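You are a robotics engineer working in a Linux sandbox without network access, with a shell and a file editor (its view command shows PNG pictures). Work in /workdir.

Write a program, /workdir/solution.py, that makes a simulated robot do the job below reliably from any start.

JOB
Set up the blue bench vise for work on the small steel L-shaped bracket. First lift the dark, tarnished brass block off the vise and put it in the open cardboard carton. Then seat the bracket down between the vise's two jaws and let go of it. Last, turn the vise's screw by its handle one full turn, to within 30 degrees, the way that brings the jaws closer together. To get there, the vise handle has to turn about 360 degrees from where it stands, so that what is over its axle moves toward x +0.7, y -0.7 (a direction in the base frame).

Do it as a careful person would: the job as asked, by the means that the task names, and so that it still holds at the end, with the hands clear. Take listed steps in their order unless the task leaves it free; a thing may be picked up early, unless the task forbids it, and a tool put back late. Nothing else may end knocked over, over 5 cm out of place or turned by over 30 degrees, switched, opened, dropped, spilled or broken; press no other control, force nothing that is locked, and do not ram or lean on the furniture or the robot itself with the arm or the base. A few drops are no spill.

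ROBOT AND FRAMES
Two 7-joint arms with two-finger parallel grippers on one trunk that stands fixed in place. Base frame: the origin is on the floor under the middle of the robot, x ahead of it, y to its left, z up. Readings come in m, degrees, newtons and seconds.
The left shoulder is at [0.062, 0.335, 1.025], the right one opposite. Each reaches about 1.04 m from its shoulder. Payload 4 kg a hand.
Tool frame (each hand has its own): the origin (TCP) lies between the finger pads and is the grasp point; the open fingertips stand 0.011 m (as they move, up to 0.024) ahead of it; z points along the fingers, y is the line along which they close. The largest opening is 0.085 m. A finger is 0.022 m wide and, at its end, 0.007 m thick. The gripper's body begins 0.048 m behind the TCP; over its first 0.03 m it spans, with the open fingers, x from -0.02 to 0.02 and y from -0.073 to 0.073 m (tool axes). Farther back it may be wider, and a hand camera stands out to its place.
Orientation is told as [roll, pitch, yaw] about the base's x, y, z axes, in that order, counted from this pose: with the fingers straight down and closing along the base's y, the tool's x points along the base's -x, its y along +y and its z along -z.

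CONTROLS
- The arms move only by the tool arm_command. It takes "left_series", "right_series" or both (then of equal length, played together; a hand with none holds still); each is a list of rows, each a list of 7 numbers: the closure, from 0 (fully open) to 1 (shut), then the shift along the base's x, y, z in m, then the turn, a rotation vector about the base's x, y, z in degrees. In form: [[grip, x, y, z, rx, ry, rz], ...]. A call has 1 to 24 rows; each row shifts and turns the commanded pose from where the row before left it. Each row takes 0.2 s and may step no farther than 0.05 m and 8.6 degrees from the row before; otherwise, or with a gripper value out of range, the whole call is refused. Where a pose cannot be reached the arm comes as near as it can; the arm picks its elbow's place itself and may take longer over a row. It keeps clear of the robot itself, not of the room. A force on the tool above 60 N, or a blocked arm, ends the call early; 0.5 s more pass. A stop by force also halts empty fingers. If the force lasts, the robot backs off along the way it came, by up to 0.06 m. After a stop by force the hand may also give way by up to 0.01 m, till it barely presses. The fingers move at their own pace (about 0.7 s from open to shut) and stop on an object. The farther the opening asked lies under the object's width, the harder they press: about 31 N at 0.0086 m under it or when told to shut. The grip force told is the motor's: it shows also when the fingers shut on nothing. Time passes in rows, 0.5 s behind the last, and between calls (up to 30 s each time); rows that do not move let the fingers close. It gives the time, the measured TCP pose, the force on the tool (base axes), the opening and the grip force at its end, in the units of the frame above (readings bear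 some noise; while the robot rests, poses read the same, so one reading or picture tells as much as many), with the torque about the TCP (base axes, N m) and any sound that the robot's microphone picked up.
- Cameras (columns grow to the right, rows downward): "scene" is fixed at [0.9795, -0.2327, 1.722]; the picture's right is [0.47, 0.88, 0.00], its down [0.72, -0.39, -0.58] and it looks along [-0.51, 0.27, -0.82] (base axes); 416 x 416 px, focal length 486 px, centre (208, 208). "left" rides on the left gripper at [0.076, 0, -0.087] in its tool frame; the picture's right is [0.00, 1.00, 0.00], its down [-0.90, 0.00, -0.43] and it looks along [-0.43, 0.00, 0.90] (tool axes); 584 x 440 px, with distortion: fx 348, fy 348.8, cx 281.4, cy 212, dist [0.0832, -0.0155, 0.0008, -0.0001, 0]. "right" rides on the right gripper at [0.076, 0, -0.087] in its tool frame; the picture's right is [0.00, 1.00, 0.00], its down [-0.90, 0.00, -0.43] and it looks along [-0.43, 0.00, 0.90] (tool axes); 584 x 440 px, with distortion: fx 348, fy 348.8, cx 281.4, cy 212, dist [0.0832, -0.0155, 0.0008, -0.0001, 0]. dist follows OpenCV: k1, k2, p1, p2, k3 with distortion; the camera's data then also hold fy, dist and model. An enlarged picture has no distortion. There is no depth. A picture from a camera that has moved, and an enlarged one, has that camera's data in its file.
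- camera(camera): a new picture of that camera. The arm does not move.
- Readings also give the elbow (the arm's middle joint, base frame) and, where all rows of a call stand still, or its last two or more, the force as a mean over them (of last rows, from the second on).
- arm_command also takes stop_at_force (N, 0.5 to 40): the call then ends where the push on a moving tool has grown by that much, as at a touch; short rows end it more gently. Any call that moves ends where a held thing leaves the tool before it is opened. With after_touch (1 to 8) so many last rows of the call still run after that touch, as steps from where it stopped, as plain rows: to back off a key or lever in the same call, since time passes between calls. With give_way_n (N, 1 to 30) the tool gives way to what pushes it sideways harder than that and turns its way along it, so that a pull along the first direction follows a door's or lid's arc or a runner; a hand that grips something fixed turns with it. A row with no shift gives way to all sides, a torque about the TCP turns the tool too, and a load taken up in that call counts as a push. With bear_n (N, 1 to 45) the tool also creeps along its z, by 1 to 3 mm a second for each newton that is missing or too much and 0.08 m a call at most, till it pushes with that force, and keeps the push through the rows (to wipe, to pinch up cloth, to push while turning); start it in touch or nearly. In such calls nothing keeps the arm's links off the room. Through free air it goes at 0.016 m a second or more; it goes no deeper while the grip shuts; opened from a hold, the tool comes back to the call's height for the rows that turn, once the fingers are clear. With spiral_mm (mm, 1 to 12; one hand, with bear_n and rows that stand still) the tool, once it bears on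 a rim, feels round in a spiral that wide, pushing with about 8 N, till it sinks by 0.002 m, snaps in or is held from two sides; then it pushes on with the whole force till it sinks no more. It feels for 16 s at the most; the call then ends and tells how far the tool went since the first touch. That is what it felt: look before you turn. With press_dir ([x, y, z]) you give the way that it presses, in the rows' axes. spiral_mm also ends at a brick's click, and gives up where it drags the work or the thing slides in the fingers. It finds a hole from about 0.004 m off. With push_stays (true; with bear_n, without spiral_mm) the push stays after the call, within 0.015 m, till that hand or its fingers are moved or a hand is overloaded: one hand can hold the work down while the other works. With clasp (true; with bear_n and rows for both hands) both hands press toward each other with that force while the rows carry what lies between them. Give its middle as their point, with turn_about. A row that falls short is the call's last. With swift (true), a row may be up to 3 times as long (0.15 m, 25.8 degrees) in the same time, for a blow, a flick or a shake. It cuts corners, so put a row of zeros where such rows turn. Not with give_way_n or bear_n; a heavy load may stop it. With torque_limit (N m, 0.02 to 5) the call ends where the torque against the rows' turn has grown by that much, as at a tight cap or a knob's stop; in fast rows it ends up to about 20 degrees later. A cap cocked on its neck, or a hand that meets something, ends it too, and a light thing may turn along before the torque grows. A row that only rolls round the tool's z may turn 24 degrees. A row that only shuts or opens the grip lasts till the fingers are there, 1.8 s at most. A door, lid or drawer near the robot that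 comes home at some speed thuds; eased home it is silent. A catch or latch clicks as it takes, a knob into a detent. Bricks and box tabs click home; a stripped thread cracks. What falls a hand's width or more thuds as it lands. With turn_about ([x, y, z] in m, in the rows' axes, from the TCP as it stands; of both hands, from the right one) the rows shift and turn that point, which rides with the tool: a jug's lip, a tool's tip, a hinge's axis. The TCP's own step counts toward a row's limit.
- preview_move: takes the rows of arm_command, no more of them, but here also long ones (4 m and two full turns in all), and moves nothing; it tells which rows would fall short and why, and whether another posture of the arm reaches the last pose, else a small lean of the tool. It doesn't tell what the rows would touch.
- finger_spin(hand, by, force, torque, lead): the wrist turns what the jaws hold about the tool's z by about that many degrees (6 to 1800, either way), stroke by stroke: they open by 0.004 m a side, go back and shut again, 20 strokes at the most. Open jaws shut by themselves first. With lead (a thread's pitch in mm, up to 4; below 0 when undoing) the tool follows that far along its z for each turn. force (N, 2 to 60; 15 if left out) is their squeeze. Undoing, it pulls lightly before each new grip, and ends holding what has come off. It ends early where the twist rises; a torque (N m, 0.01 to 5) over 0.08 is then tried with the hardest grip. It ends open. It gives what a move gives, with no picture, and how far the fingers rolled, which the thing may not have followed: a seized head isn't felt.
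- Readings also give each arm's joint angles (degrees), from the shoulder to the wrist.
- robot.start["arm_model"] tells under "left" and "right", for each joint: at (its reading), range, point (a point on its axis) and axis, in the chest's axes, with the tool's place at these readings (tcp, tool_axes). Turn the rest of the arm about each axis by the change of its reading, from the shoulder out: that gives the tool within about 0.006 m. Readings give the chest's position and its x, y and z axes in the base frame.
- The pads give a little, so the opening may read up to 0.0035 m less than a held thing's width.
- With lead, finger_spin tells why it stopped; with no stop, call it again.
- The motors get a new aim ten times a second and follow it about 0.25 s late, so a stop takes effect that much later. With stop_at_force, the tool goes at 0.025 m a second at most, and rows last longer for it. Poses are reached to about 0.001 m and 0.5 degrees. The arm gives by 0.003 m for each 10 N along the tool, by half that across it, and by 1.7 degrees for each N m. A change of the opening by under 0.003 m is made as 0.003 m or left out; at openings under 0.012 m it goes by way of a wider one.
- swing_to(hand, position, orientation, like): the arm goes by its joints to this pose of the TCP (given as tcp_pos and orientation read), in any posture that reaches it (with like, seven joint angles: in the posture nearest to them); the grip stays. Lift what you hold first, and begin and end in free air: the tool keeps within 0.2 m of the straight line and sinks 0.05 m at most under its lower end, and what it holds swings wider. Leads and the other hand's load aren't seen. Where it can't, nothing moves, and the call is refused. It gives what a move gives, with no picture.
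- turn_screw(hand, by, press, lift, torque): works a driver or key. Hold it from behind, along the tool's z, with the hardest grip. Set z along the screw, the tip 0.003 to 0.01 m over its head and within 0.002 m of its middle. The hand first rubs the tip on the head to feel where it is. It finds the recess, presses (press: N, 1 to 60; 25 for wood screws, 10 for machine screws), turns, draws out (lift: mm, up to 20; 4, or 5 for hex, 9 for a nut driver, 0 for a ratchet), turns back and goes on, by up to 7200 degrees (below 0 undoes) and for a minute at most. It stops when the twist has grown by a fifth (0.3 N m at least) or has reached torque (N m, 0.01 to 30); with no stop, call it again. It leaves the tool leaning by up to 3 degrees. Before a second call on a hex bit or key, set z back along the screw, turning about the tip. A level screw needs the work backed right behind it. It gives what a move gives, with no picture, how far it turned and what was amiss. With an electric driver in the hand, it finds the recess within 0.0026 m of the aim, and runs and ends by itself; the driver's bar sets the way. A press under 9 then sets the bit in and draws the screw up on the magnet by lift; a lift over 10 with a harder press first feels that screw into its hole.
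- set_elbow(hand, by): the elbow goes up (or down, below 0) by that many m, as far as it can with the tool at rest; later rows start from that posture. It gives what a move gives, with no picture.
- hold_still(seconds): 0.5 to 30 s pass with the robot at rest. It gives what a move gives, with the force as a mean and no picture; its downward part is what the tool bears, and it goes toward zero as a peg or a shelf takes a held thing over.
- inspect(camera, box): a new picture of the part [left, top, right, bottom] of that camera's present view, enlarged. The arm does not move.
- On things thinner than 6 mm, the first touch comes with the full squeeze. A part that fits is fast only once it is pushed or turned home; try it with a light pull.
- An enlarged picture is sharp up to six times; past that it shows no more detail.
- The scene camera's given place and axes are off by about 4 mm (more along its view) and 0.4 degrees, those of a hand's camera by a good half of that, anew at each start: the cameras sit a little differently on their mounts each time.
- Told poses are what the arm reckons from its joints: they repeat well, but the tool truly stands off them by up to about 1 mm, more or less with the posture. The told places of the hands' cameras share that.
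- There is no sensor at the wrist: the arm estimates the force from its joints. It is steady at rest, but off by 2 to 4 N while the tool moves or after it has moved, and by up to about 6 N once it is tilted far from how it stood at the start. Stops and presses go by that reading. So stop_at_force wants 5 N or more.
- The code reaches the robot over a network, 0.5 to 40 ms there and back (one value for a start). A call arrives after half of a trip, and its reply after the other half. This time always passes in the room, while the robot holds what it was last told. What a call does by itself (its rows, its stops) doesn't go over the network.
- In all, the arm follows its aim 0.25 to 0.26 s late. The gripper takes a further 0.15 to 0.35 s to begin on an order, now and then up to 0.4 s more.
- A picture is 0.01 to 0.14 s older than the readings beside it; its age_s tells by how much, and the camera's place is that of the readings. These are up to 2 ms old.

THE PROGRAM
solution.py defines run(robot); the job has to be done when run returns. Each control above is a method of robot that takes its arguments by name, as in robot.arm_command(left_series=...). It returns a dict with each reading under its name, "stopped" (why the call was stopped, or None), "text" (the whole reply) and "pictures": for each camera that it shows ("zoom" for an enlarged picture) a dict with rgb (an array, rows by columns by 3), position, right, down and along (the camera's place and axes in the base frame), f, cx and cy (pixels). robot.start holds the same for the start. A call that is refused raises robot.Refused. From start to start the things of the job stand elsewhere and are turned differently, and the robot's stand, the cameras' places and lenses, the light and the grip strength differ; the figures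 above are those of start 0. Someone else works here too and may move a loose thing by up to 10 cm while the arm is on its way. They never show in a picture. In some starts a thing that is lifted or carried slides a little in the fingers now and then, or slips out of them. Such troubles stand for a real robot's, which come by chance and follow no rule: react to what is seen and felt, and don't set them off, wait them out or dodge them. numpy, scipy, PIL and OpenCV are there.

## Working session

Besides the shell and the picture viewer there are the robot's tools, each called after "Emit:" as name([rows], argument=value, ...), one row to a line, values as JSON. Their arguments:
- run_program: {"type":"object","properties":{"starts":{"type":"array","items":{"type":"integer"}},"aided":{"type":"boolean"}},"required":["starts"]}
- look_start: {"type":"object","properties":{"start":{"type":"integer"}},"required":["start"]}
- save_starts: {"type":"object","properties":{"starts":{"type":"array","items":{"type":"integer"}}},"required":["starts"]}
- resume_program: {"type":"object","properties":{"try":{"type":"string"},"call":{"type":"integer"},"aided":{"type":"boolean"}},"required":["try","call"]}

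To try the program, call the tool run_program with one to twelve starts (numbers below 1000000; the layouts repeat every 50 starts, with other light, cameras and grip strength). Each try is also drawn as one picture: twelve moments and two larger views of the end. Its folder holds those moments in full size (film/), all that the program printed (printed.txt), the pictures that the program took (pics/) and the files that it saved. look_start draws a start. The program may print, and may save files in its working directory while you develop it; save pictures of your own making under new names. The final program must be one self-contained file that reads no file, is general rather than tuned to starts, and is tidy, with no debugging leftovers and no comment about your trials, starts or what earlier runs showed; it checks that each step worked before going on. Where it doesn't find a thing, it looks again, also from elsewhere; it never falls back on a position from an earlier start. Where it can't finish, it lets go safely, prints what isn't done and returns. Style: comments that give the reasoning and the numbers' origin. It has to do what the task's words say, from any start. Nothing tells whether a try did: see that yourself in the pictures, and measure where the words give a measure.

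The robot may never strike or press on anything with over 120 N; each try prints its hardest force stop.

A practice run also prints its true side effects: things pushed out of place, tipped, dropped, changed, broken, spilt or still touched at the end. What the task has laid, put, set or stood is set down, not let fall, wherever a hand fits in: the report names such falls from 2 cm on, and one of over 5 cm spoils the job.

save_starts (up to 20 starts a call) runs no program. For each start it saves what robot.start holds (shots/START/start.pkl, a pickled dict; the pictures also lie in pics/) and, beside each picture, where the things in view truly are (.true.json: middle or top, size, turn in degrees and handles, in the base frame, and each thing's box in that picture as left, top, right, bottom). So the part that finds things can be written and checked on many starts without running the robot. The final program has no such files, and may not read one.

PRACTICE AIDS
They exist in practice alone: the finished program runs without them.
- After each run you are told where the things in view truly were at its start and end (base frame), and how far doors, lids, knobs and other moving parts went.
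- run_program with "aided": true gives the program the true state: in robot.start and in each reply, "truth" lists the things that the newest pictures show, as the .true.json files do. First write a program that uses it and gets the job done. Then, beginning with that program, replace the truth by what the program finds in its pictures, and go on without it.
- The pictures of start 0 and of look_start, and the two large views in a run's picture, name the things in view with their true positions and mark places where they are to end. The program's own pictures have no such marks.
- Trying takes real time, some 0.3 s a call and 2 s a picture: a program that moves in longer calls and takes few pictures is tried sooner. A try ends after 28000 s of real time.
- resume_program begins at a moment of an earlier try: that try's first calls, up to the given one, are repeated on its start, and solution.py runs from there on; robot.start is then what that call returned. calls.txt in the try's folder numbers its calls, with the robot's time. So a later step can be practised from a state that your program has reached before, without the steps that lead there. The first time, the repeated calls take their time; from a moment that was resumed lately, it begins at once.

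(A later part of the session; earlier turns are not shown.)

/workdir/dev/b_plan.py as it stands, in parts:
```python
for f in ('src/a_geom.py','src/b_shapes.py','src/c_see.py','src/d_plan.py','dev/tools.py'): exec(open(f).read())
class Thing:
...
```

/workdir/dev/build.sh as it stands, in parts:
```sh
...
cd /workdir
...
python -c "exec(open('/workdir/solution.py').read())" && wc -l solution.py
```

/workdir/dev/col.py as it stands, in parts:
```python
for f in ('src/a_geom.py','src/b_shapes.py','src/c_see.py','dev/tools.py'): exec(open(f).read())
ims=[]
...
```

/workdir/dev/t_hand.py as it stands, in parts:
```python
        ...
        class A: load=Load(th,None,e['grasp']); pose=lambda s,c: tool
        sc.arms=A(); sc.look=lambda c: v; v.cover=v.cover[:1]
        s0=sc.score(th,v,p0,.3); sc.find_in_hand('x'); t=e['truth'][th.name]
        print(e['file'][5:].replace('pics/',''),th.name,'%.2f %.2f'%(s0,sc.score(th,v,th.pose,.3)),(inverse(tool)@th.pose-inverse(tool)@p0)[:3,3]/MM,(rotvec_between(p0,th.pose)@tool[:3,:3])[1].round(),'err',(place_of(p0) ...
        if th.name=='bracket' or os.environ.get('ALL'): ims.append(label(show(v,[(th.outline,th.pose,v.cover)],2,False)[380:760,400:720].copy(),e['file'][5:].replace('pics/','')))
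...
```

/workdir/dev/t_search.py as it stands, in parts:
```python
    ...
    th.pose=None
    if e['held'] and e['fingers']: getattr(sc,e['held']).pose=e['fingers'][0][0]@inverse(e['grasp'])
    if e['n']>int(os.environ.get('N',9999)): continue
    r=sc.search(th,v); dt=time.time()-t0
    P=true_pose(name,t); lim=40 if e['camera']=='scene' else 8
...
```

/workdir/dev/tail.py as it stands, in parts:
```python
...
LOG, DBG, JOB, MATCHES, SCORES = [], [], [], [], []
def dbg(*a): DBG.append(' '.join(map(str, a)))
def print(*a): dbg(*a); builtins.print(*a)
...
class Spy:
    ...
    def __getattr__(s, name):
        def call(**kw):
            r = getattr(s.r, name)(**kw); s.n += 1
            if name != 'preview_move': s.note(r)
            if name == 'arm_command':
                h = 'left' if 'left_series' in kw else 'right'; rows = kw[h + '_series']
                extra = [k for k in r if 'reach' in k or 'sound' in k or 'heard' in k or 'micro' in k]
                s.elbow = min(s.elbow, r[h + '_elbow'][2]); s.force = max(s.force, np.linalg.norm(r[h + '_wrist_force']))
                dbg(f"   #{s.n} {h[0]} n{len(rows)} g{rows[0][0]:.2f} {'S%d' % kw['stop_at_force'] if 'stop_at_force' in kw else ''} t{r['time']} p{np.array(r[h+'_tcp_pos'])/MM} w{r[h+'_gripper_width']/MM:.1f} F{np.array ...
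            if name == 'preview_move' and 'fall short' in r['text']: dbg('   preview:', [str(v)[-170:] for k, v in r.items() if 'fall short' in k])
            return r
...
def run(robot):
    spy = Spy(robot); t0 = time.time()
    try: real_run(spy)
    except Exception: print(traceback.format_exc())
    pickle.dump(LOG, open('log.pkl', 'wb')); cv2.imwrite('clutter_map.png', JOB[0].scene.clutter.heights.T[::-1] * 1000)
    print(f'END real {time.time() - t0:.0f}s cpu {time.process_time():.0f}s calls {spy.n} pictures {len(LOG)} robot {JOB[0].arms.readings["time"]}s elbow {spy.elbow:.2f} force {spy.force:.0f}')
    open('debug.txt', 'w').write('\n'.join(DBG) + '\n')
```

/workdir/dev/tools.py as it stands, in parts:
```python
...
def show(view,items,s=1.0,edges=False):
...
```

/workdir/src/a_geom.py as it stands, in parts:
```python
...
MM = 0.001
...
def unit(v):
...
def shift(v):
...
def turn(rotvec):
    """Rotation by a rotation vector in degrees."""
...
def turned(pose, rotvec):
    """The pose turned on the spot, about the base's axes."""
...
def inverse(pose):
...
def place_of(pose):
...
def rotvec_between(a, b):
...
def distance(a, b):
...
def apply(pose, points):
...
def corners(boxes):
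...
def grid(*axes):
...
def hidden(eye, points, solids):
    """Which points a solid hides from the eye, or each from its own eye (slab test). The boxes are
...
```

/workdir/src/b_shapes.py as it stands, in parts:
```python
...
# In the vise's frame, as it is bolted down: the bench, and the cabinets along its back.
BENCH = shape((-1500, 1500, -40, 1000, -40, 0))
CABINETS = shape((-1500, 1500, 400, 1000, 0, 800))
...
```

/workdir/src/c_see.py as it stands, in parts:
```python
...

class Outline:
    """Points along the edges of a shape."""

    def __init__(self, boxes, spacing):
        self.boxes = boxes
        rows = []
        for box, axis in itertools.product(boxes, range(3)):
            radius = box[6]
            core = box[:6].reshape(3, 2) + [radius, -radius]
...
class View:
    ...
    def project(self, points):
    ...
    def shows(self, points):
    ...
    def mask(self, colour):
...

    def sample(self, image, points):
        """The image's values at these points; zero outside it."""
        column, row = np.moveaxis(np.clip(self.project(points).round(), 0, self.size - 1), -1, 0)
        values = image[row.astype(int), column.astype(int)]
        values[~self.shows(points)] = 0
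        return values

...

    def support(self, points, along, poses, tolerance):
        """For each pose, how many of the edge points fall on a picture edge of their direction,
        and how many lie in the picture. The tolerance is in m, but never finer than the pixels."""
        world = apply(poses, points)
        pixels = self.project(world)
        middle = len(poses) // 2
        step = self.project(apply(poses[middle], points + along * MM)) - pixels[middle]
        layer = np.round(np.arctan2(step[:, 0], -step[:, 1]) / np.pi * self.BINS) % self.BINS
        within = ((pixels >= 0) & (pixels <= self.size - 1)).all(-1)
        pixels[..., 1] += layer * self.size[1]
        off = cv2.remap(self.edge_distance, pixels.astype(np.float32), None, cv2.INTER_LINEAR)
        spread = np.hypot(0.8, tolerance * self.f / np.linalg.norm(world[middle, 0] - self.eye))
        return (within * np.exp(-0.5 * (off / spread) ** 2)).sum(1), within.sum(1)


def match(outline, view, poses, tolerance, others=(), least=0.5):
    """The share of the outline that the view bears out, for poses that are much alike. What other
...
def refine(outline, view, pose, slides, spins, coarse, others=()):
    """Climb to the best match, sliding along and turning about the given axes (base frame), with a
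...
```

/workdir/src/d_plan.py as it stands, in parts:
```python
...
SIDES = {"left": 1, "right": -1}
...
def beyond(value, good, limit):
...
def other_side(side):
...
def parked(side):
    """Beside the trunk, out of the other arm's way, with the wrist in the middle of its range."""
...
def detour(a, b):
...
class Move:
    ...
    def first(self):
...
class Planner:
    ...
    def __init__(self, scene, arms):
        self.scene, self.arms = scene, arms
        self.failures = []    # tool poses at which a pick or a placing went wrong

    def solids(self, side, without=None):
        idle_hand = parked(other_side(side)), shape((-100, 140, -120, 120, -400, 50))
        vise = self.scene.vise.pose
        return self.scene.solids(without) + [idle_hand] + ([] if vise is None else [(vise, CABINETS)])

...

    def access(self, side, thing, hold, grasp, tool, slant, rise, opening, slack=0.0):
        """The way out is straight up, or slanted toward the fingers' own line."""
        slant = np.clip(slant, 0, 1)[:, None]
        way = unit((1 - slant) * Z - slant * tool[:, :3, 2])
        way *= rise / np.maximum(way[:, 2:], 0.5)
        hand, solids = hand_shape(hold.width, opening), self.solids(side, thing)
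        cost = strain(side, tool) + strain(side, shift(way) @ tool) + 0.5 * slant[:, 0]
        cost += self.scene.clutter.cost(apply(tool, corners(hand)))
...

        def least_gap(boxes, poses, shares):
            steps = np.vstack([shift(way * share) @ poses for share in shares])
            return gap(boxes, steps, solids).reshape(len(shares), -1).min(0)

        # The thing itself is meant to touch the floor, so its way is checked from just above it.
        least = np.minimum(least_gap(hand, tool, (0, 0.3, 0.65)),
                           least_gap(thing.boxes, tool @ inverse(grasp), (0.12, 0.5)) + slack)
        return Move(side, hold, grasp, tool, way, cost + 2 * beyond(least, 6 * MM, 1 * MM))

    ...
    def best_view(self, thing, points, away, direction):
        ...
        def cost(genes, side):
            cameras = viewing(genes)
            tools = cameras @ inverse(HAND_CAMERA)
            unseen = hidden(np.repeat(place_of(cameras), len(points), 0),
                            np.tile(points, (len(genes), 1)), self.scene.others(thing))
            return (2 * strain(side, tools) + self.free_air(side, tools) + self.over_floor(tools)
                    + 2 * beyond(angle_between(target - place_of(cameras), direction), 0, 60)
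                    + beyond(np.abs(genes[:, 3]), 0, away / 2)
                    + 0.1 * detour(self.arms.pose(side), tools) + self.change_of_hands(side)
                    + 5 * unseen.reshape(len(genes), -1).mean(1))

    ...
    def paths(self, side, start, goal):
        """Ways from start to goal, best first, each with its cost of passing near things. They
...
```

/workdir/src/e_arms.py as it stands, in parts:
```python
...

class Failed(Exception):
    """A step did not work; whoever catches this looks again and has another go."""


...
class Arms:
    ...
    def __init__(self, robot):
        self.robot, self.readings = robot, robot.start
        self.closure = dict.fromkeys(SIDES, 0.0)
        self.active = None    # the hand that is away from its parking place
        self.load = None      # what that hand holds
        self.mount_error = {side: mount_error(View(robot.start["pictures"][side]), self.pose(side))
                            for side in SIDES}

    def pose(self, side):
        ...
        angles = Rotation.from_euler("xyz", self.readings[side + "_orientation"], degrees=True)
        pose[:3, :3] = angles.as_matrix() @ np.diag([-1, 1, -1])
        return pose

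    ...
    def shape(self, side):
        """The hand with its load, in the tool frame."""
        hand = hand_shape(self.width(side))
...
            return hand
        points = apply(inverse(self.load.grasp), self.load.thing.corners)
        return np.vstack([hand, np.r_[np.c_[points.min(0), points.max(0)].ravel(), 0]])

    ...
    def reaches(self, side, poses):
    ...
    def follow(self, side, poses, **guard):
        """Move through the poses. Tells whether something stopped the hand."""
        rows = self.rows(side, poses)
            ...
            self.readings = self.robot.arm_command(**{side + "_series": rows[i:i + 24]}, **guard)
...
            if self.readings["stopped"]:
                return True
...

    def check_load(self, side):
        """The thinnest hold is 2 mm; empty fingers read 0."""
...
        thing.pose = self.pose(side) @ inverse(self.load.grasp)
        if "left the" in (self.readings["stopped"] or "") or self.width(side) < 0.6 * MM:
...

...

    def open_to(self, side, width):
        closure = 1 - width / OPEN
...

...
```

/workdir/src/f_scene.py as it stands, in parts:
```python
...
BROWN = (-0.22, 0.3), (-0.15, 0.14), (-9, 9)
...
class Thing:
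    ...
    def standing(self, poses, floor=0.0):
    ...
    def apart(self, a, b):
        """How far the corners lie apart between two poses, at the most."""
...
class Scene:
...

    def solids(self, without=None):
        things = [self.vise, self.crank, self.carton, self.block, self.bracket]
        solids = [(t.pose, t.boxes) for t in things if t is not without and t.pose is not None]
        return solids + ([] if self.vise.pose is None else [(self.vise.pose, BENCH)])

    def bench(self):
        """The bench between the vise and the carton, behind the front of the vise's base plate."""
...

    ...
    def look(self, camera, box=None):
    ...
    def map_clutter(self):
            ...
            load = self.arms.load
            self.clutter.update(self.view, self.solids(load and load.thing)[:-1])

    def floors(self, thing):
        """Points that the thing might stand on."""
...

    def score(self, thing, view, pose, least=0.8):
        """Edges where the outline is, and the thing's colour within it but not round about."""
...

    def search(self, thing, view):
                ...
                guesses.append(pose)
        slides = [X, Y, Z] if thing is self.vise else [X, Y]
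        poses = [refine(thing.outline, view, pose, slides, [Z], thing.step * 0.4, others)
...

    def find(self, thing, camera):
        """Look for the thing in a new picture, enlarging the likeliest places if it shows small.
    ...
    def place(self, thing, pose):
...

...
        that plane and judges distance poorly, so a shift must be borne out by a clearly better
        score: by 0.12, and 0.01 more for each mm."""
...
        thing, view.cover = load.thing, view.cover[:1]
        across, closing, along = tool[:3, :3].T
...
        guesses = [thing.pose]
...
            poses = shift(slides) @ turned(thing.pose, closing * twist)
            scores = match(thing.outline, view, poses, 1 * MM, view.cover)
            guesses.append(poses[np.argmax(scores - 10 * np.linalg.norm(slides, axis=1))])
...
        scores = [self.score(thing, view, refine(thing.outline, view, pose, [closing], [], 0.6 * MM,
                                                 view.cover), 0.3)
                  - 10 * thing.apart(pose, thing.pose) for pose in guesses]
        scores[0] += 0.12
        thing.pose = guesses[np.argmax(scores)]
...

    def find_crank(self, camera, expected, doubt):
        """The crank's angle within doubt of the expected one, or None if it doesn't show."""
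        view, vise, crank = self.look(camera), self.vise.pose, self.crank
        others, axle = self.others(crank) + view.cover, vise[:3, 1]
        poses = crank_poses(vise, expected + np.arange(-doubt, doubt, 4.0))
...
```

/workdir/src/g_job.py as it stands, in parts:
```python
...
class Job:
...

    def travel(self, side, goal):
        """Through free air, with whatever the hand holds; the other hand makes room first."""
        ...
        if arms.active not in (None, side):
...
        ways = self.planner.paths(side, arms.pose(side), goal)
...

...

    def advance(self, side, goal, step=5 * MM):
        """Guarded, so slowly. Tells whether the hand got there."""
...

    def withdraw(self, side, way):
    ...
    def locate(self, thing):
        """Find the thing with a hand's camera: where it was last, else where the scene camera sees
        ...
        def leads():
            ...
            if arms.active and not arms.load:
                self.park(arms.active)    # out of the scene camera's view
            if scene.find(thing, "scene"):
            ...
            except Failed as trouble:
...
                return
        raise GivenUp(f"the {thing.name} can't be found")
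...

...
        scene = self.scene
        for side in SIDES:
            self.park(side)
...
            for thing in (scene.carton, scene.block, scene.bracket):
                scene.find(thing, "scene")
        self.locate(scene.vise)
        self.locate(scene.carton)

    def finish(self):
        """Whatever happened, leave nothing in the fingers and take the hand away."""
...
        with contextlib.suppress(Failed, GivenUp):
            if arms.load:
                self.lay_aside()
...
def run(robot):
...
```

View /workdir/dev/m.png

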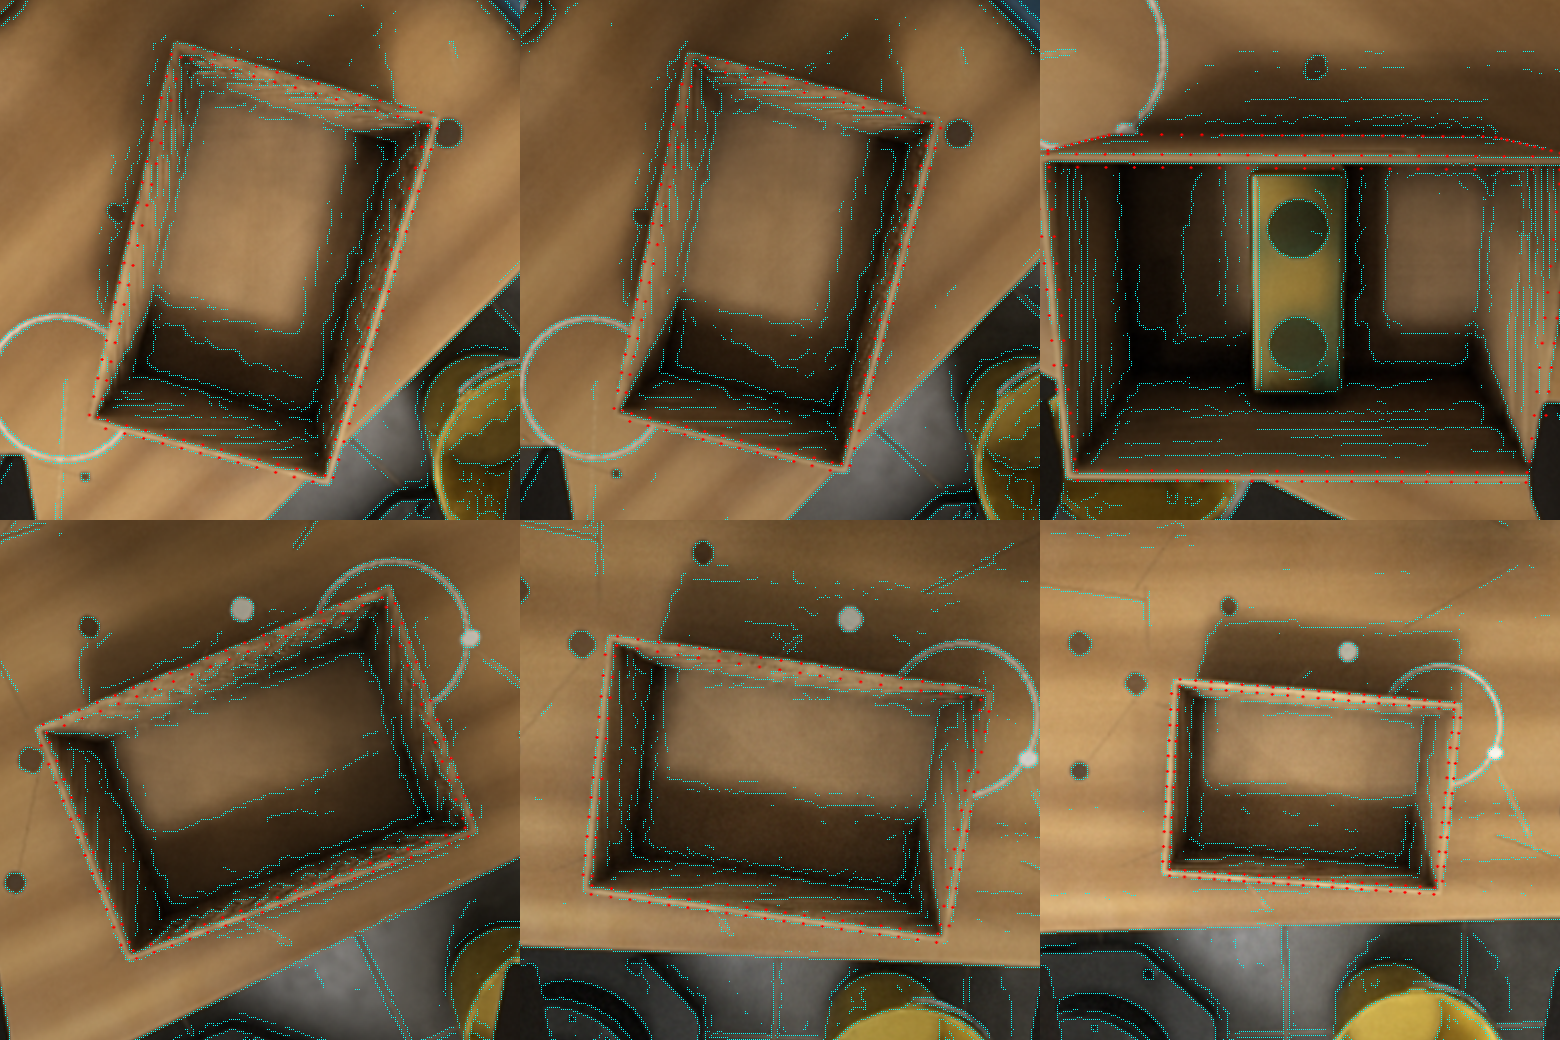

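```bash
cd /workdir; export OMP_NUM_THREADS=1; cat > dev/ed.py <<'EOF'
def sub(f,a,b):
    f='/workdir/'+f; s=open(f).read(); assert s.count(a)==1,(f,a,s.count(a)); open(f,'w').write(s.replace(a,b))
def between(f,a,b,new):
    f='/workdir/'+f; s=open(f).read(); i=s.index(a); j=s.index(b,i) if b else len(s); open(f,'w').write(s[:i]+new+s[j:])
EOF
python - <<'EOF'
exec(open('dev/ed.py').read())
f='src/b_shapes.py'
between(f,"BENCH = shape","\nOPEN =",'''FURNITURE = shape((-1500, 1500, -40, 1000, -40, 0), (-1500, 1500, 400, 1000, 0, 800))
''')
f='src/d_plan.py'
sub(f,"(vise, CABINETS)","(vise, FURNITURE)")
sub(f,'''        # What went wrong once is better tried in another way, by some 15 degrees or more.
        cost += sum(np.exp(-(detour(failure, tool) / 0.17) ** 2) for failure in self.failures)
''','''        cost += self.repetition(tool) + self.repetition(shift(way) @ tool)
''')
sub(f,'''    def access(''','''    def repetition(self, tools):
        """What went wrong once is better tried in another way, by some 15 degrees or more."""
        return sum(np.exp(-(detour(failure, tools) / 0.17) ** 2) for failure in self.failures)

    def access(''')
sub(f,"                    + beyond(np.abs(genes[:, 3]), 0, away / 2)\n","                    + beyond(np.abs(genes[:, 3]), 0, away / 2) + self.repetition(tools)\n")
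sub(f,"tool poses at which a pick or a placing went wrong","tool poses at which something went wrong")
f='src/c_see.py'
between(f,"    def sample(","    def support(",'''    def pixels(self, image, pixels):
        """The image's values at these pixels; zero outside it."""
        within = np.clip(pixels.round(), 0, self.size - 1)
        values = image[within[..., 1].astype(int), within[..., 0].astype(int)]
        return values * (np.abs(within - pixels) < 1).all(-1)

    def sample(self, image, points):
        return self.pixels(image, self.project(points))

    def ring(self, image, middles, radius):
        """The image's mean on a ring round each middle, square to the view."""
        return self.sample(image, middles[..., None, :] + CIRCLE @ self.axes[:2] * radius).mean(-1)

    def rim(self, image, points, margin):
        """The image's mean just outside the silhouette of these points."""
        pixels = self.project(points)
        middle = pixels.mean(0)
        reach = ((pixels - middle) @ CIRCLE.T).max(0)
        reach += 1 + margin * self.f / np.linalg.norm(points[0] - self.eye)
        return self.pixels(image, middle + CIRCLE * reach[:, None]).mean()

    def blank(self, image, solids):
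        """Set the image to zero where these solids show."""
        for pose, boxes in solids:
            for pixels in self.project(apply(pose, corners(boxes))).reshape(-1, 8, 2):
                cv2.fillConvexPoly(image, cv2.convexHull(pixels.round().astype(np.int32)), 0)
        return image

''')
sub(f,"class Outline:","CIRCLE = turn(np.outer(np.arange(0, 360, 20), Z))[:, :2, 0]\n\n\nclass Outline:")
f='src/f_scene.py'
between(f,"    def solids(self","    def bench(",'''    def solids(self, without=None):
        things = [self.vise, self.crank, self.carton, self.block, self.bracket]
        return [(t.pose, t.boxes) for t in things if t is not without and t.pose is not None]

''')
sub(f,"self.solids(load and load.thing)[:-1]","self.solids(load and load.thing)")
between(f,"    def score(","        slides = [X, Y, Z]",'''    def foreign(self, thing, view):
        """Where the picture shows neither wood nor a known solid. A small thing has little of that
        round it, unlike a shiny part of some tool; the large ones may overhang the floor."""
        image = (1 - view.mask(BROWN)) * bool(thing.holds)
        return view.blank(image, self.others(thing) + view.cover)

    def score(self, thing, view, pose, least=0.8):
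        """Edges where the outline is, the thing's colour within it, and nothing foreign round it."""
        others = self.others(thing) + view.cover
        edges = match(thing.outline, view, pose[None], 0.6 * MM, others, least)[0]
        body = apply(pose, thing.body)
        body = body[view.shows(body) & ~hidden(view.eye, body, others)]
        within = view.sample(view.mask(thing.colour), body).sum() / max(len(body), 1)
        around = view.rim(self.foreign(thing, view), apply(pose, thing.corners), 3 * MM)
        return edges * min(1, 0.2 + 1.3 * within) * np.clip(1.3 - 1.6 * around, 0, 1)

    def search(self, thing, view):
        """The likeliest poses in a view, with their scores, best first."""
        others = self.others(thing) + view.cover
        spots = self.floors(thing)
        middles = spots + Z * np.ptp(thing.corners[:, 2]) * 0.4
        within = view.ring(view.mask(thing.colour), middles, 0.15 * thing.size)
        around = view.ring(self.foreign(thing, view), middles, 0.6 * thing.size)
        weights = np.minimum(0.6 + within, 1) * (1 - around)
        order = np.argsort(-weights)
        order = order[within[order] > 0.15]
        order = order[~hidden(view.eye, middles[order], others if thing.holds else [])][:4500]
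        spots, weights = spots[order], weights[order]
        # Spots in one tile are seen from about the same side, so the same edges show.
        tiles = np.unique((unit(spots - view.eye) * 4).round(), axis=0, return_inverse=True)[1]
        yaws = np.arange(0, 180 if thing in (self.carton, self.block) else 360, 12)
        found = []
        for tile, rest, yaw in itertools.product(np.unique(tiles), thing.rests, yaws):
            poses = shift(spots[tiles == tile]) @ thing.standing(turn(Z * yaw) @ rest)
            scores = match(thing.outline, view, poses, thing.step * 0.4, least=0.8)
            scores *= weights[tiles == tile]
            found += [(scores[i], poses[i]) for i in np.argsort(scores)[-3:]]
        guesses = []
        for _, pose in sorted(found, key=lambda pair: -pair[0]):
            if len(guesses) < 24 and all(thing.apart(pose, guess) > 2 * thing.step for guess in guesses):
                guesses.append(pose)
''')
between(f,"    def find_in_hand(","    def find_crank(",'''    def find_in_hand(self, camera):
        """Between the pads a load can only slide and twist in their plane. The camera looks along
        that plane and judges it poorly, so a change has to be borne out by a better score: by
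        0.05, and 0.01 more for each mm and each degree."""
        view, tool, load = self.look(camera), self.arms.pose(camera), self.arms.load
        # The fingers count as a little thicker, lest their edges pass for the load's.
        thing, fingers = load.thing, view.cover[0][1]
        view.cover = [(tool, fingers + np.array([-1, 1, -1.7, 1.7, -1, 1, 0]) * MM)]
        across, closing, along = tool[:3, :3].T
        slides = grid(*[np.arange(-10, 11) * 1.5 * MM] * 2) @ [across, along]
        guesses, hurdles = [thing.pose], [0]
        for twist in range(-36, 37, 6):
            poses = shift(slides) @ turned(thing.pose, closing * twist)
            costs = 0.05 + 0.01 * (np.linalg.norm(slides, axis=1) / MM + abs(twist))
            best = np.argmax(match(thing.outline, view, poses, 1 * MM, view.cover, 0.2) - costs)
            guesses.append(poses[best])
            hurdles.append(costs[best])
        # Sideways, the fit only takes up the camera's own error.
        fits = [refine(thing.outline, view, pose, [closing], [], 0.6 * MM, view.cover)
                for pose in guesses]
        scores = np.array([self.score(thing, view, pose, 0.3) for pose in fits])
        thing.pose = guesses[np.argmax(scores - hurdles)]
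        load.grasp = inverse(thing.pose) @ tool

''')
f='src/e_arms.py'
sub(f,'''    def open_to(''','''    def unwind(self, side):
        """The arm has a joint to spare, and long moves wind its shoulder toward a limit. This
        swings it to the parking place, in the posture that it first had there."""
        angles = np.array(self.readings[side + "_joint angles"])
        home = self.home.setdefault(side, angles)
        if np.abs(angles - home).max() > 15 or distance(self.pose(side), parked(side)) > 0.02:
            orientation = Rotation.from_matrix(parked(side)[:3, :3] @ DOWN).as_euler("xyz", True)
            self.readings = self.robot.swing_to(hand=side, position=place_of(parked(side)).tolist(),
                                                orientation=orientation.tolist(), like=home.tolist())
            self.check_load(side)

    def open_to(''')
sub(f,"angles.as_matrix() @ np.diag([-1, 1, -1])","angles.as_matrix() @ DOWN")
sub(f,"class Failed(",'''DOWN = np.diag([-1, 1, -1])    # the tool's axes at the orientation (0, 0, 0)


class Failed(''')
sub(f,'''            if self.load:
                self.check_load(side)
''','''            self.check_load(side)
''')
sub(f,'''        thing = self.load.thing
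        thing.pose''','''        if not self.load:
            return
        thing = self.load.thing
        thing.pose''')
sub(f,"        self.active = None ","        self.home = {}        # each arm's joint angles at its parking place\n        self.active = None ")
f='src/g_job.py'
between(f,"    def travel(","    def advance(",'''    def cross(self, side, goal):
        """Through free air, with whatever the hand holds. Tells whether the hand got there."""
        arms = self.arms
        for near, poses in self.planner.paths(side, arms.pose(side), goal)[:6]:
            if arms.reaches(side, poses):
                # Where it may brush something the hand goes guarded, which also makes it slow.
                arms.follow(side, poses, **({"stop_at_force": 15} if near > 2 else {}))
                break
        now = arms.pose(side)
        return distance(now, goal) < 8 * MM and np.linalg.norm(rotvec_between(now, goal)) < 5

    def travel(self, side, goal):
        """The other hand makes room first. An arm that falls short starts afresh from its parking
        place."""
        if self.arms.active == other_side(side):
            self.park()
        for _ in range(2):
            self.arms.active = side
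            if self.cross(side, goal):
                return
            self.park()
        self.planner.failures.append(goal)
        raise Failed("the arm did not get where it was sent")

    def park(self):
        arms, side = self.arms, self.arms.active
        if not self.cross(side, parked(side)):
            # A swing sinks by 0.05 m at the most, so from 1.15 m it clears all on the bench.
            self.withdraw(side, Z * max(1.15 - arms.pose(side)[2, 3], 0))
        arms.unwind(side)
        if not arms.load:
            arms.active = None

''')
sub(f,"self.park(arms.active)    # out","self.park()    # out")
sub(f,'''                print(f"Looking on: {trouble}.")
            if scene.find(thing, arms.active):''','''                print(f"Looking on: {trouble}.")
                continue
            if scene.find(thing, side):''')
sub(f,'''                print(f"Looking on: {trouble}.")
            angle =''','''                print(f"Looking on: {trouble}.")
                continue
            angle =''')
between(f,"    def survey(","    def finish(",'''    def survey(self):
        """Each thing is an obstacle while the others are handled, so the bracket is looked for
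        already, if only in passing."""
        arms, scene = self.arms, self.scene
        for arms.active in SIDES:
            self.park()
        if scene.find(scene.vise, "scene"):
            scene.find(scene.carton, "scene")
            scene.find(scene.block, "scene")
        for thing in (scene.vise, scene.carton):
            self.locate(thing)
            if scene.bracket.pose is None:
                scene.find(scene.bracket, arms.active)

''')
sub(f,"                self.park(arms.active)\n","                self.park()\n")
s=open('dev/t_search.py').read().replace("    if e['held'] and e['fingers']: getattr(sc,e['held']).pose=e['fingers'][0][0]@inverse(e['grasp'])\n","    if e['held'] and e['fingers']: getattr(sc,e['held']).pose=e['fingers'][0][0]@inverse(e['grasp'])\n    if e['n']>140 and run.endswith('14'): continue\n"); open('dev/t_search.py','w').write(s)
sub('dev/t_hand.py',"; v.cover=v.cover[:1]\n","; v.cover=v.cover[:1]\n        if '008' in run and run.endswith('16') and e['n']>100: continue\n")
sub('dev/tail.py',"JOB[0].scene.clutter.heights.T[::-1] * 1000","(JOB[0].scene.clutter.heights.T[::-1] * 1000).astype(np.uint8)")
sub('dev/tail.py',"            if name == 'preview_move' and","            if name == 'swing_to': dbg(f'   #{s.n} swing', r['time'], np.round(r[kw['hand'] + '_joint angles']), r[kw['hand'] + '_tcp_pos'], r['stopped'])\n            if name == 'preview_move' and")
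EOF
R="runs/007_start0 runs/008_start1 runs/008_start14 runs/008_start22 runs/008_start4 runs/008_start30 runs/008_start16 runs/009_start1 runs/009_start14 runs/009_start22 runs/009_start16"
(python dev/t_hand.py runs/008_start{1,14,22,4,30,16} runs/009_* | cut -c1-130; for n in carton vise block; do echo $n;  python dev/t_search.py $n asked $R; done) > /tmp/a.txt 2>&1 & 
N=150 python dev/t_search.py bracket asked $R  > /tmp/b.txt 2>&1; wait; cat /tmp/a.txt /tmp/b.txt
```

```text
008_start1/041_left.png block 0.47 0.62 [-0.   0.   1.5] -6.0 err [-0.4 -0.2 -0.3] [-0.3  0.2 -1.7] 0.1s
008_start1/084_left.png bracket 0.39 0.77 [ 4.5  0.  -4.5] -6.0 err [0.1 0.7 0.8] [0.1 3.8 6.3] 0.1s
008_start14/040_right.png block 0.39 0.52 [-1.5  0.   7.5] -0.0 err [0.8 0.4 7.7] [0.7 0.3 0. ] 0.1s
008_start22/042_right.png block 0.74 0.62 [0. 0. 0.] -0.0 err [ 0.6  1.6 -0.7] [ 0.6  1.6 -0.7] 0.1s
008_start22/051_right.png block 0.88 0.61 [0. 0. 0.] 6.0 err [ 0.6  1.7 -4.1] [ 0.6  1.7 -4.1] 0.1s
008_start22/092_left.png bracket 0.39 0.16 [ 0.   0.  -1.5] 6.0 err [-1.1 -0.8 -1.1] [-2.1 -1.2 -0. ] 0.1s
008_start22/121_right.png bracket 0.20 0.02 [0. 0. 0.] -0.0 err [ 1.8  1.2 -2. ] [ 1.8  1.2 -2. ] 0.1s
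008_start22/129_right.png bracket 0.41 0.25 [0. 0. 0.] -0.0 err [-1.9  0.3 -0.7] [-1.9  0.3 -0.7] 0.1s
008_start4/051_right.png block 0.71 0.89 [ 0.  -0.   1.5] -0.0 err [ 0.8 -1.4 -0.8] [ 0.5 -0.9 -2.2] 0.1s
008_start4/060_right.png block 0.89 0.92 [0. 0. 0.] -0.0 err [ 1.1 -1.5 -3.4] [ 1.1 -1.5 -3.4] 0.1s
008_start4/070_right.png block 0.84 0.90 [-1.5 -0.   1.5] 0.0 err [ 0.  -1.1 -1.8] [ 0.6 -1.6 -3.7] 0.1s
008_start4/141_left.png bracket 0.47 0.57 [0. 0. 0.] 0.0 err [ 0.3 -1.   0.2] [ 0.3 -1.   0.2] 0.1s
008_start4/168_right.png bracket 0.37 0.21 [0. 0. 0.] -0.0 err [-1.4 -0.8 -0.2] [-1.4 -0.8 -0.2] 0.1s
008_start30/042_left.png block 0.63 0.74 [-1.5  0.   3. ] 0.0 err [-0.1  1.6  1.4] [ 0.7 -0.6 -0.9] 0.1s
008_start30/097_left.png bracket 0.37 0.32 [0. 0. 0.] -0.0 err [ 0.3 -1.3  1.1] [ 0.3 -1.3  1.1] 0.1s
008_start16/045_right.png block 0.54 0.51 [0. 0. 0.] -0.0 err [ 0.5  0.7 -0.9] [ 0.5  0.7 -0.9] 0.1s
008_start16/084_left.png bracket 0.40 0.57 [-4.5  0.   6. ] 0.0 err [0.2 0.  1.2] [-2.7 -1.8 -5.5] 0.1s
008_start16/092_left.png bracket 0.49 0.56 [0. 0. 0.] -0.0 err [-3.  -2.2 -8.8] [-3.  -2.2 -8.8] 0.1s
008_start16/100_left.png bracket 0.50 0.60 [0. 0. 0.] -0.0 err [-3.2 -1.1 -8. ] [-3.2 -1.1 -8. ] 0.1s
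008_start16/108_left.png bracket 0.45 0.54 [0. 0. 0.] 0.0 err [-2.8 -1.9 -9.8] [-2.8 -1.9 -9.8] 0.1s
008_start16/116_left.png bracket 0.54 0.61 [0. 0. 0.] 0.0 err [-3.5 -1.  -9. ] [-3.5 -1.  -9. ] 0.1s
009_start1/044_left.png block 0.43 0.52 [-1.5  0.   4.5] -6.0 err [0.1 0.4 2.5] [ 0.1  0.2 -2.3] 0.1s
009_start1/075_left.png bracket 0.34 0.74 [ 4.5  0.  -7.5] -6.0 err [ 0.6  1.5 -0. ] [1.1 5.4 7.7] 0.1s
009_start14/067_right.png block 0.55 0.51 [0. 0. 0.] -0.0 err [1.3 0.7 0.2] [1.3 0.7 0.2] 0.1s
009_start16/060_right.png block 0.52 0.48 [0. 0. 0.] 0.0 err [-0.6 -0.2 -0.8] [-0.6 -0.2 -0.8] 0.1s
009_start16/095_left.png bracket 0.36 0.76 [1.5 0.  1.5] -18.0 err [ 0.  -0.5 -1.3] [ 1.5  0.4 -2.6] 0.1s
009_start22/074_right.png block 0.56 0.70 [-7.5  0.   4.5] 0.0 err [5.  3.9 6.2] [ 1.5  1.  -1.2] 0.1s
009_start22/081_right.png block 0.55 0.69 [-7.5  0.   4.5] 0.0 err [4.8 4.  4.3] [ 1.2  1.2 -3.1] 0.1s
009_start22/117_left.png bracket 0.21 0.01 [0. 0. 0.] 0.0 err [-1.3 -0.7  0.5] [-1.3 -0.7  0.5] 0.1s
009_start22/145_right.png bracket 0.38 0.05 [0. 0. 0.] 0.0 err [0.9 1.7 1.3] [0.9 1.7 1.3] 0.1s
carton
008_start1/014_scene       vis 1.0 d101 good 0.24 ( 7.1   5) near 0.29 bad 0.47 0.9s !!
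008_start1/017_zoom        vis 1.0 d101 good 0.26 ( 3.9   1) near 0.23 bad 0.00 0.4s !!
008_start1/041_left        vis 1.0 d 24 good 0.00            near 0.42 bad 0.57 0.6s !!
008_start22/051_right      vis 1.0 d 25 good 0.00            near 0.27 bad 0.34 0.7s !!
008_start4/051_right       vis 1.0 d 24 good 0.00            near 0.44 bad 0.46 0.6s !!
008_start4/070_right       vis 1.0 d 24 good 0.00            near 0.41 bad 0.39 0.6s !!
009_start22/036_scene      vis 1.0 d 91 good 0.00            near 0.00 bad 0.45 0.6s !!
scene full n 13 good q0/10/50 [0.   0.3  0.57] near q90/100 [0.4 0.4] bad q90/100 [0.5  0.51]
scene zoom n 21 good q0/10/50 [0.26 0.59 0.61] near q90/100 [0.37 0.43] bad q90/100 [0.42 0.43]
hand full n 33 good q0/10/50 [0.   0.11 0.65] near q90/100 [0.33 0.44] bad q90/100 [0.47 0.57]
vise
008_start30/001_scene      vis 1.0 d134 good 0.48 (13.9   1) near 0.30 bad 0.35 0.5s !!
009_start16/009_scene      vis 1.0 d124 good 0.40 ( 9.3   1) near 0.00 bad 0.32 0.6s !!
009_start16/010_zoom       vis 1.0 d124 good 0.49 (13.5   0) near 0.00 bad 0.30 0.6s !!
scene full n 11 good q0/10/50 [0.4  0.47 0.57] near q90/100 [0.4  0.43] bad q90/100 [0.35 0.43]
scene zoom n 10 good q0/10/50 [0.49 0.59 0.65] near q90/100 [0.38 0.42] bad q90/100 [0.33 0.34]
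hand full n 15 good q0/10/50 [0.52 0.58 0.64] near q90/100 [0.47 0.54] bad q90/100 [0.37 0.42]
block
007_start0/022_scene       vis 1.0 d 75 good 0.00            near 0.36 bad 0.19 0.3s !!
007_start0/023_zoom        vis 1.0 d 75 good 0.00            near 0.36 bad 0.19 0.3s !!
008_start1/027_zoom        vis 1.0 d 27 good 0.00            near 0.77 bad 0.55 0.3s !!
008_start1/031_left        vis 1.0 d 19 good 0.00            near 0.00 bad 0.45 0.3s !!
008_start22/022_scene      vis 1.0 d110 good 0.25 (11.0   0) near 0.27 bad 0.07 0.3s !!
008_start22/023_zoom       vis 1.0 d110 good 0.31 (11.1   0) near 0.27 bad 0.15 0.3s !!
008_start4/040_right       vis 1.0 d 19 good 0.00            near 0.00 bad 0.48 0.3s !!
008_start30/020_scene      vis 1.0 d126 good 0.47 (17.8   0) near 0.18 bad 0.19 0.3s !!
008_start30/021_zoom       vis 1.0 d126 good 0.36 (39.2   3) near 0.00 bad 0.29 0.3s !!
008_start30/025_left       vis 1.0 d 27 good 0.00            near 0.52 bad 0.59 0.3s !!
008_start30/026_zoom       vis 1.0 d 27 good 0.00            near 0.65 bad 0.72 0.3s !!
008_start30/051_left       vis 1.0 d 20 good 0.42 ( 5.8   0) near 0.24 bad 0.26 0.3s !!
009_start1/029_left        vis 1.0 d 27 good 0.00            near 0.68 bad 0.48 0.3s !!
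009_start1/030_zoom        vis 1.0 d 27 good 0.00            near 0.72 bad 0.43 0.3s !!
009_start1/034_left        vis 1.0 d 20 good 0.00            near 0.00 bad 0.42 0.4s !!
009_start14/042_right      vis 1.0 d 26 good 0.00            near 0.66 bad 0.40 0.3s !!
009_start14/043_zoom       vis 1.0 d 26 good 0.00            near 0.29 bad 0.54 0.4s !!
009_start14/052_right      vis 1.0 d 28 good 0.00            near 0.53 bad 0.57 0.3s !!
009_start14/053_zoom       vis 1.0 d 28 good 0.00            near 0.42 bad 0.62 0.4s !!
009_start22/015_scene      vis 1.0 d110 good 0.40 (29.7   2) near 0.34 bad 0.21 0.3s !!
009_start22/016_zoom       vis 1.0 d110 good 0.45 (31.8   6) near 0.31 bad 0.21 0.3s !!
009_start22/052_left       vis 1.0 d 27 good 0.00            near 0.26 bad 0.47 0.4s !!
009_start22/053_zoom       vis 1.0 d 27 good 0.00            near 0.23 bad 0.34 0.4s !!
009_start22/054_zoom       vis 1.0 d 27 good 0.00            near 0.00 bad 0.32 0.3s !!
009_start16/039_left       vis 1.0 d 24 good 0.00            near 0.00 bad 0.34 0.4s !!
scene full n 13 good q0/10/50 [0.   0.22 0.61] near q90/100 [0.38 0.39] bad q90/100 [0.28 0.4 ]
scene zoom n 13 good q0/10/50 [0.   0.28 0.86] near q90/100 [0.39 0.44] bad q90/100 [0.26 0.29]
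hand full n 34 good q0/10/50 [0.   0.   0.77] near q90/100 [0.66 0.72] bad q90/100 [0.63 0.68]
hand zoom n 21 good q0/10/50 [0.  0.  0.9] near q90/100 [0.74 0.77] bad q90/100 [0.64 0.72]
007_start0/020_scene       vis 1.0 d 96 good 0.44 (10.4   7) near 0.45 bad 0.30 2.8s !!
007_start0/054_right       vis 1.0 d 27 good 0.60 ( 2.3   0) near 0.63 bad 0.00 0.9s !!
008_start1/053_scene       vis 1.0 d 97 good 0.38 ( 4.0   6) near 0.47 bad 0.53 3.4s !!
008_start1/067_left        vis 1.0 d 19 good 0.52 ( 2.0   0) near 0.56 bad 0.30 0.7s !!
008_start14/051_scene      vis 1.0 d 86 good 0.16 (10.8   4) near 0.14 bad 0.44 3.3s !!
008_start14/055_zoom       vis 1.0 d 86 good 0.43 ( 9.2   0) near 0.34 bad 0.00 0.4s !!
008_start22/062_scene      vis 1.0 d109 good 0.47 ( 5.8   1) near 0.31 bad 0.64 3.9s !!
008_start22/063_zoom       vis 0.0 d109 good 0.00            near 0.00 bad 0.59 1.3s !!
008_start22/111_right      vis 1.0 d 20 good 0.64 ( 2.0   1) near 0.67 bad 0.31 1.6s !!
008_start4/081_scene       vis 1.0 d 84 good 0.48 ( 9.1   2) near 0.44 bad 0.52 3.6s !!
008_start4/176_right       vis 1.0 d 19 good 0.00            near 0.63 bad 0.48 1.0s !!
008_start30/062_left       vis 1.0 d 36 good 0.44 ( 1.5   1) near 0.21 bad 0.48 2.0s !!
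008_start16/056_scene      vis 1.0 d 86 good 0.29 ( 5.8   6) near 0.19 bad 0.55 3.5s !!
009_start1/059_left        vis 1.0 d 27 good 0.63 ( 1.8   2) near 0.66 bad 0.23 1.2s !!
009_start1/084_left        vis 1.0 d 19 good 0.51 ( 5.5   2) near 0.58 bad 0.56 1.3s !!
009_start14/014_scene      vis 1.0 d 86 good 0.00            near 0.00 bad 0.49 2.9s !!
009_start14/019_zoom       vis 0.0 d 86 good 0.00            near 0.00 bad 0.51 0.7s !!
009_start14/090_zoom       vis 0.0 d 40 good 0.00            near 0.00 bad 0.61 0.7s !!
009_start22/017_scene      vis 1.0 d109 good 0.44 ( 6.5   1) near 0.22 bad 0.59 3.9s !!
009_start22/018_zoom       vis 0.0 d109 good 0.00            near 0.00 bad 0.50 0.9s !!
009_start16/014_scene      vis 1.0 d 86 good 0.25 ( 8.5   3) near 0.18 bad 0.49 3.7s !!
009_start16/113_right      vis 1.0 d 28 good 0.50 ( 4.0   0) near 0.32 bad 0.23 1.1s !!
009_start16/124_right      vis 1.0 d 28 good 0.48 ( 4.3   0) near 0.33 bad 0.35 1.1s !!
009_start16/171_right      vis 1.0 d 28 good 0.50 ( 3.9   1) near 0.34 bad 0.26 1.0s !!
scene full n 11 good q0/10/50 [0.   0.15 0.41] near q90/100 [0.45 0.47] bad q90/100 [0.59 0.64]
scene zoom n 26 good q0/10/50 [0.43 0.58 0.83] near q90/100 [0.47 0.59] bad q90/100 [0.51 0.59]
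hand full n 78 good q0/10/50 [0.   0.51 0.71] near q90/100 [0.64 0.72] bad q90/100 [0.49 0.61]
hand zoom n 84 good q0/10/50 [0.68 0.76 0.94] near q90/100 [0.71 0.77] bad q90/100 [0.54 0.74]
```

```bash
cd /workdir; ls; ls src dev runs; wc -l src/*.py; cat dev/build.sh
```

```text
dev
pics
runs
shots
solution.py
src
src_old
start0
dev:
b_plan.py
build.sh
col.py
col2.py
data.py
ed.py
fing.py
fing2.py
fitcarton.py
fitvise.py
g_ov.py
kin0.py
lib0.py
m.png
m0.png
m1.png
m18.png
m2.png
m_block.png
m_bracket.png
m_carton.png
m_vise.png
mont.py
mv0.py
noise.py
ov.py
summ.py
summ2.py
t_ccol.py
t_cedge.py
t_crank.py
t_find.py
t_hand.py
t_kin.py
t_parts.py
t_plan.py
t_search.py
tail.py
tools.py
v_ov.py

runs:
003_start0
004_start14
005_start14
006_start14
007_start0
008_start1
008_start14
008_start16
008_start22
008_start30
008_start4
009_start1
009_start14
009_start16
009_start22

src:
a_geom.py
b_shapes.py
c_see.py
d_plan.py
e_arms.py
f_scene.py
g_job.py
  143 src/a_geom.py
   88 src/b_shapes.py
  188 src/c_see.py
  318 src/d_plan.py
  115 src/e_arms.py
  289 src/f_scene.py
  339 src/g_job.py
 1480 total
#!/bin/bash
# build.sh [final]
cd /workdir
if [ "$1" = final ]; then cat src/*.py > solution.py; else cat src/*.py dev/tail.py > solution.py; fi
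python -c "exec(open('/workdir/solution.py').read())" && wc -l solution.py
```

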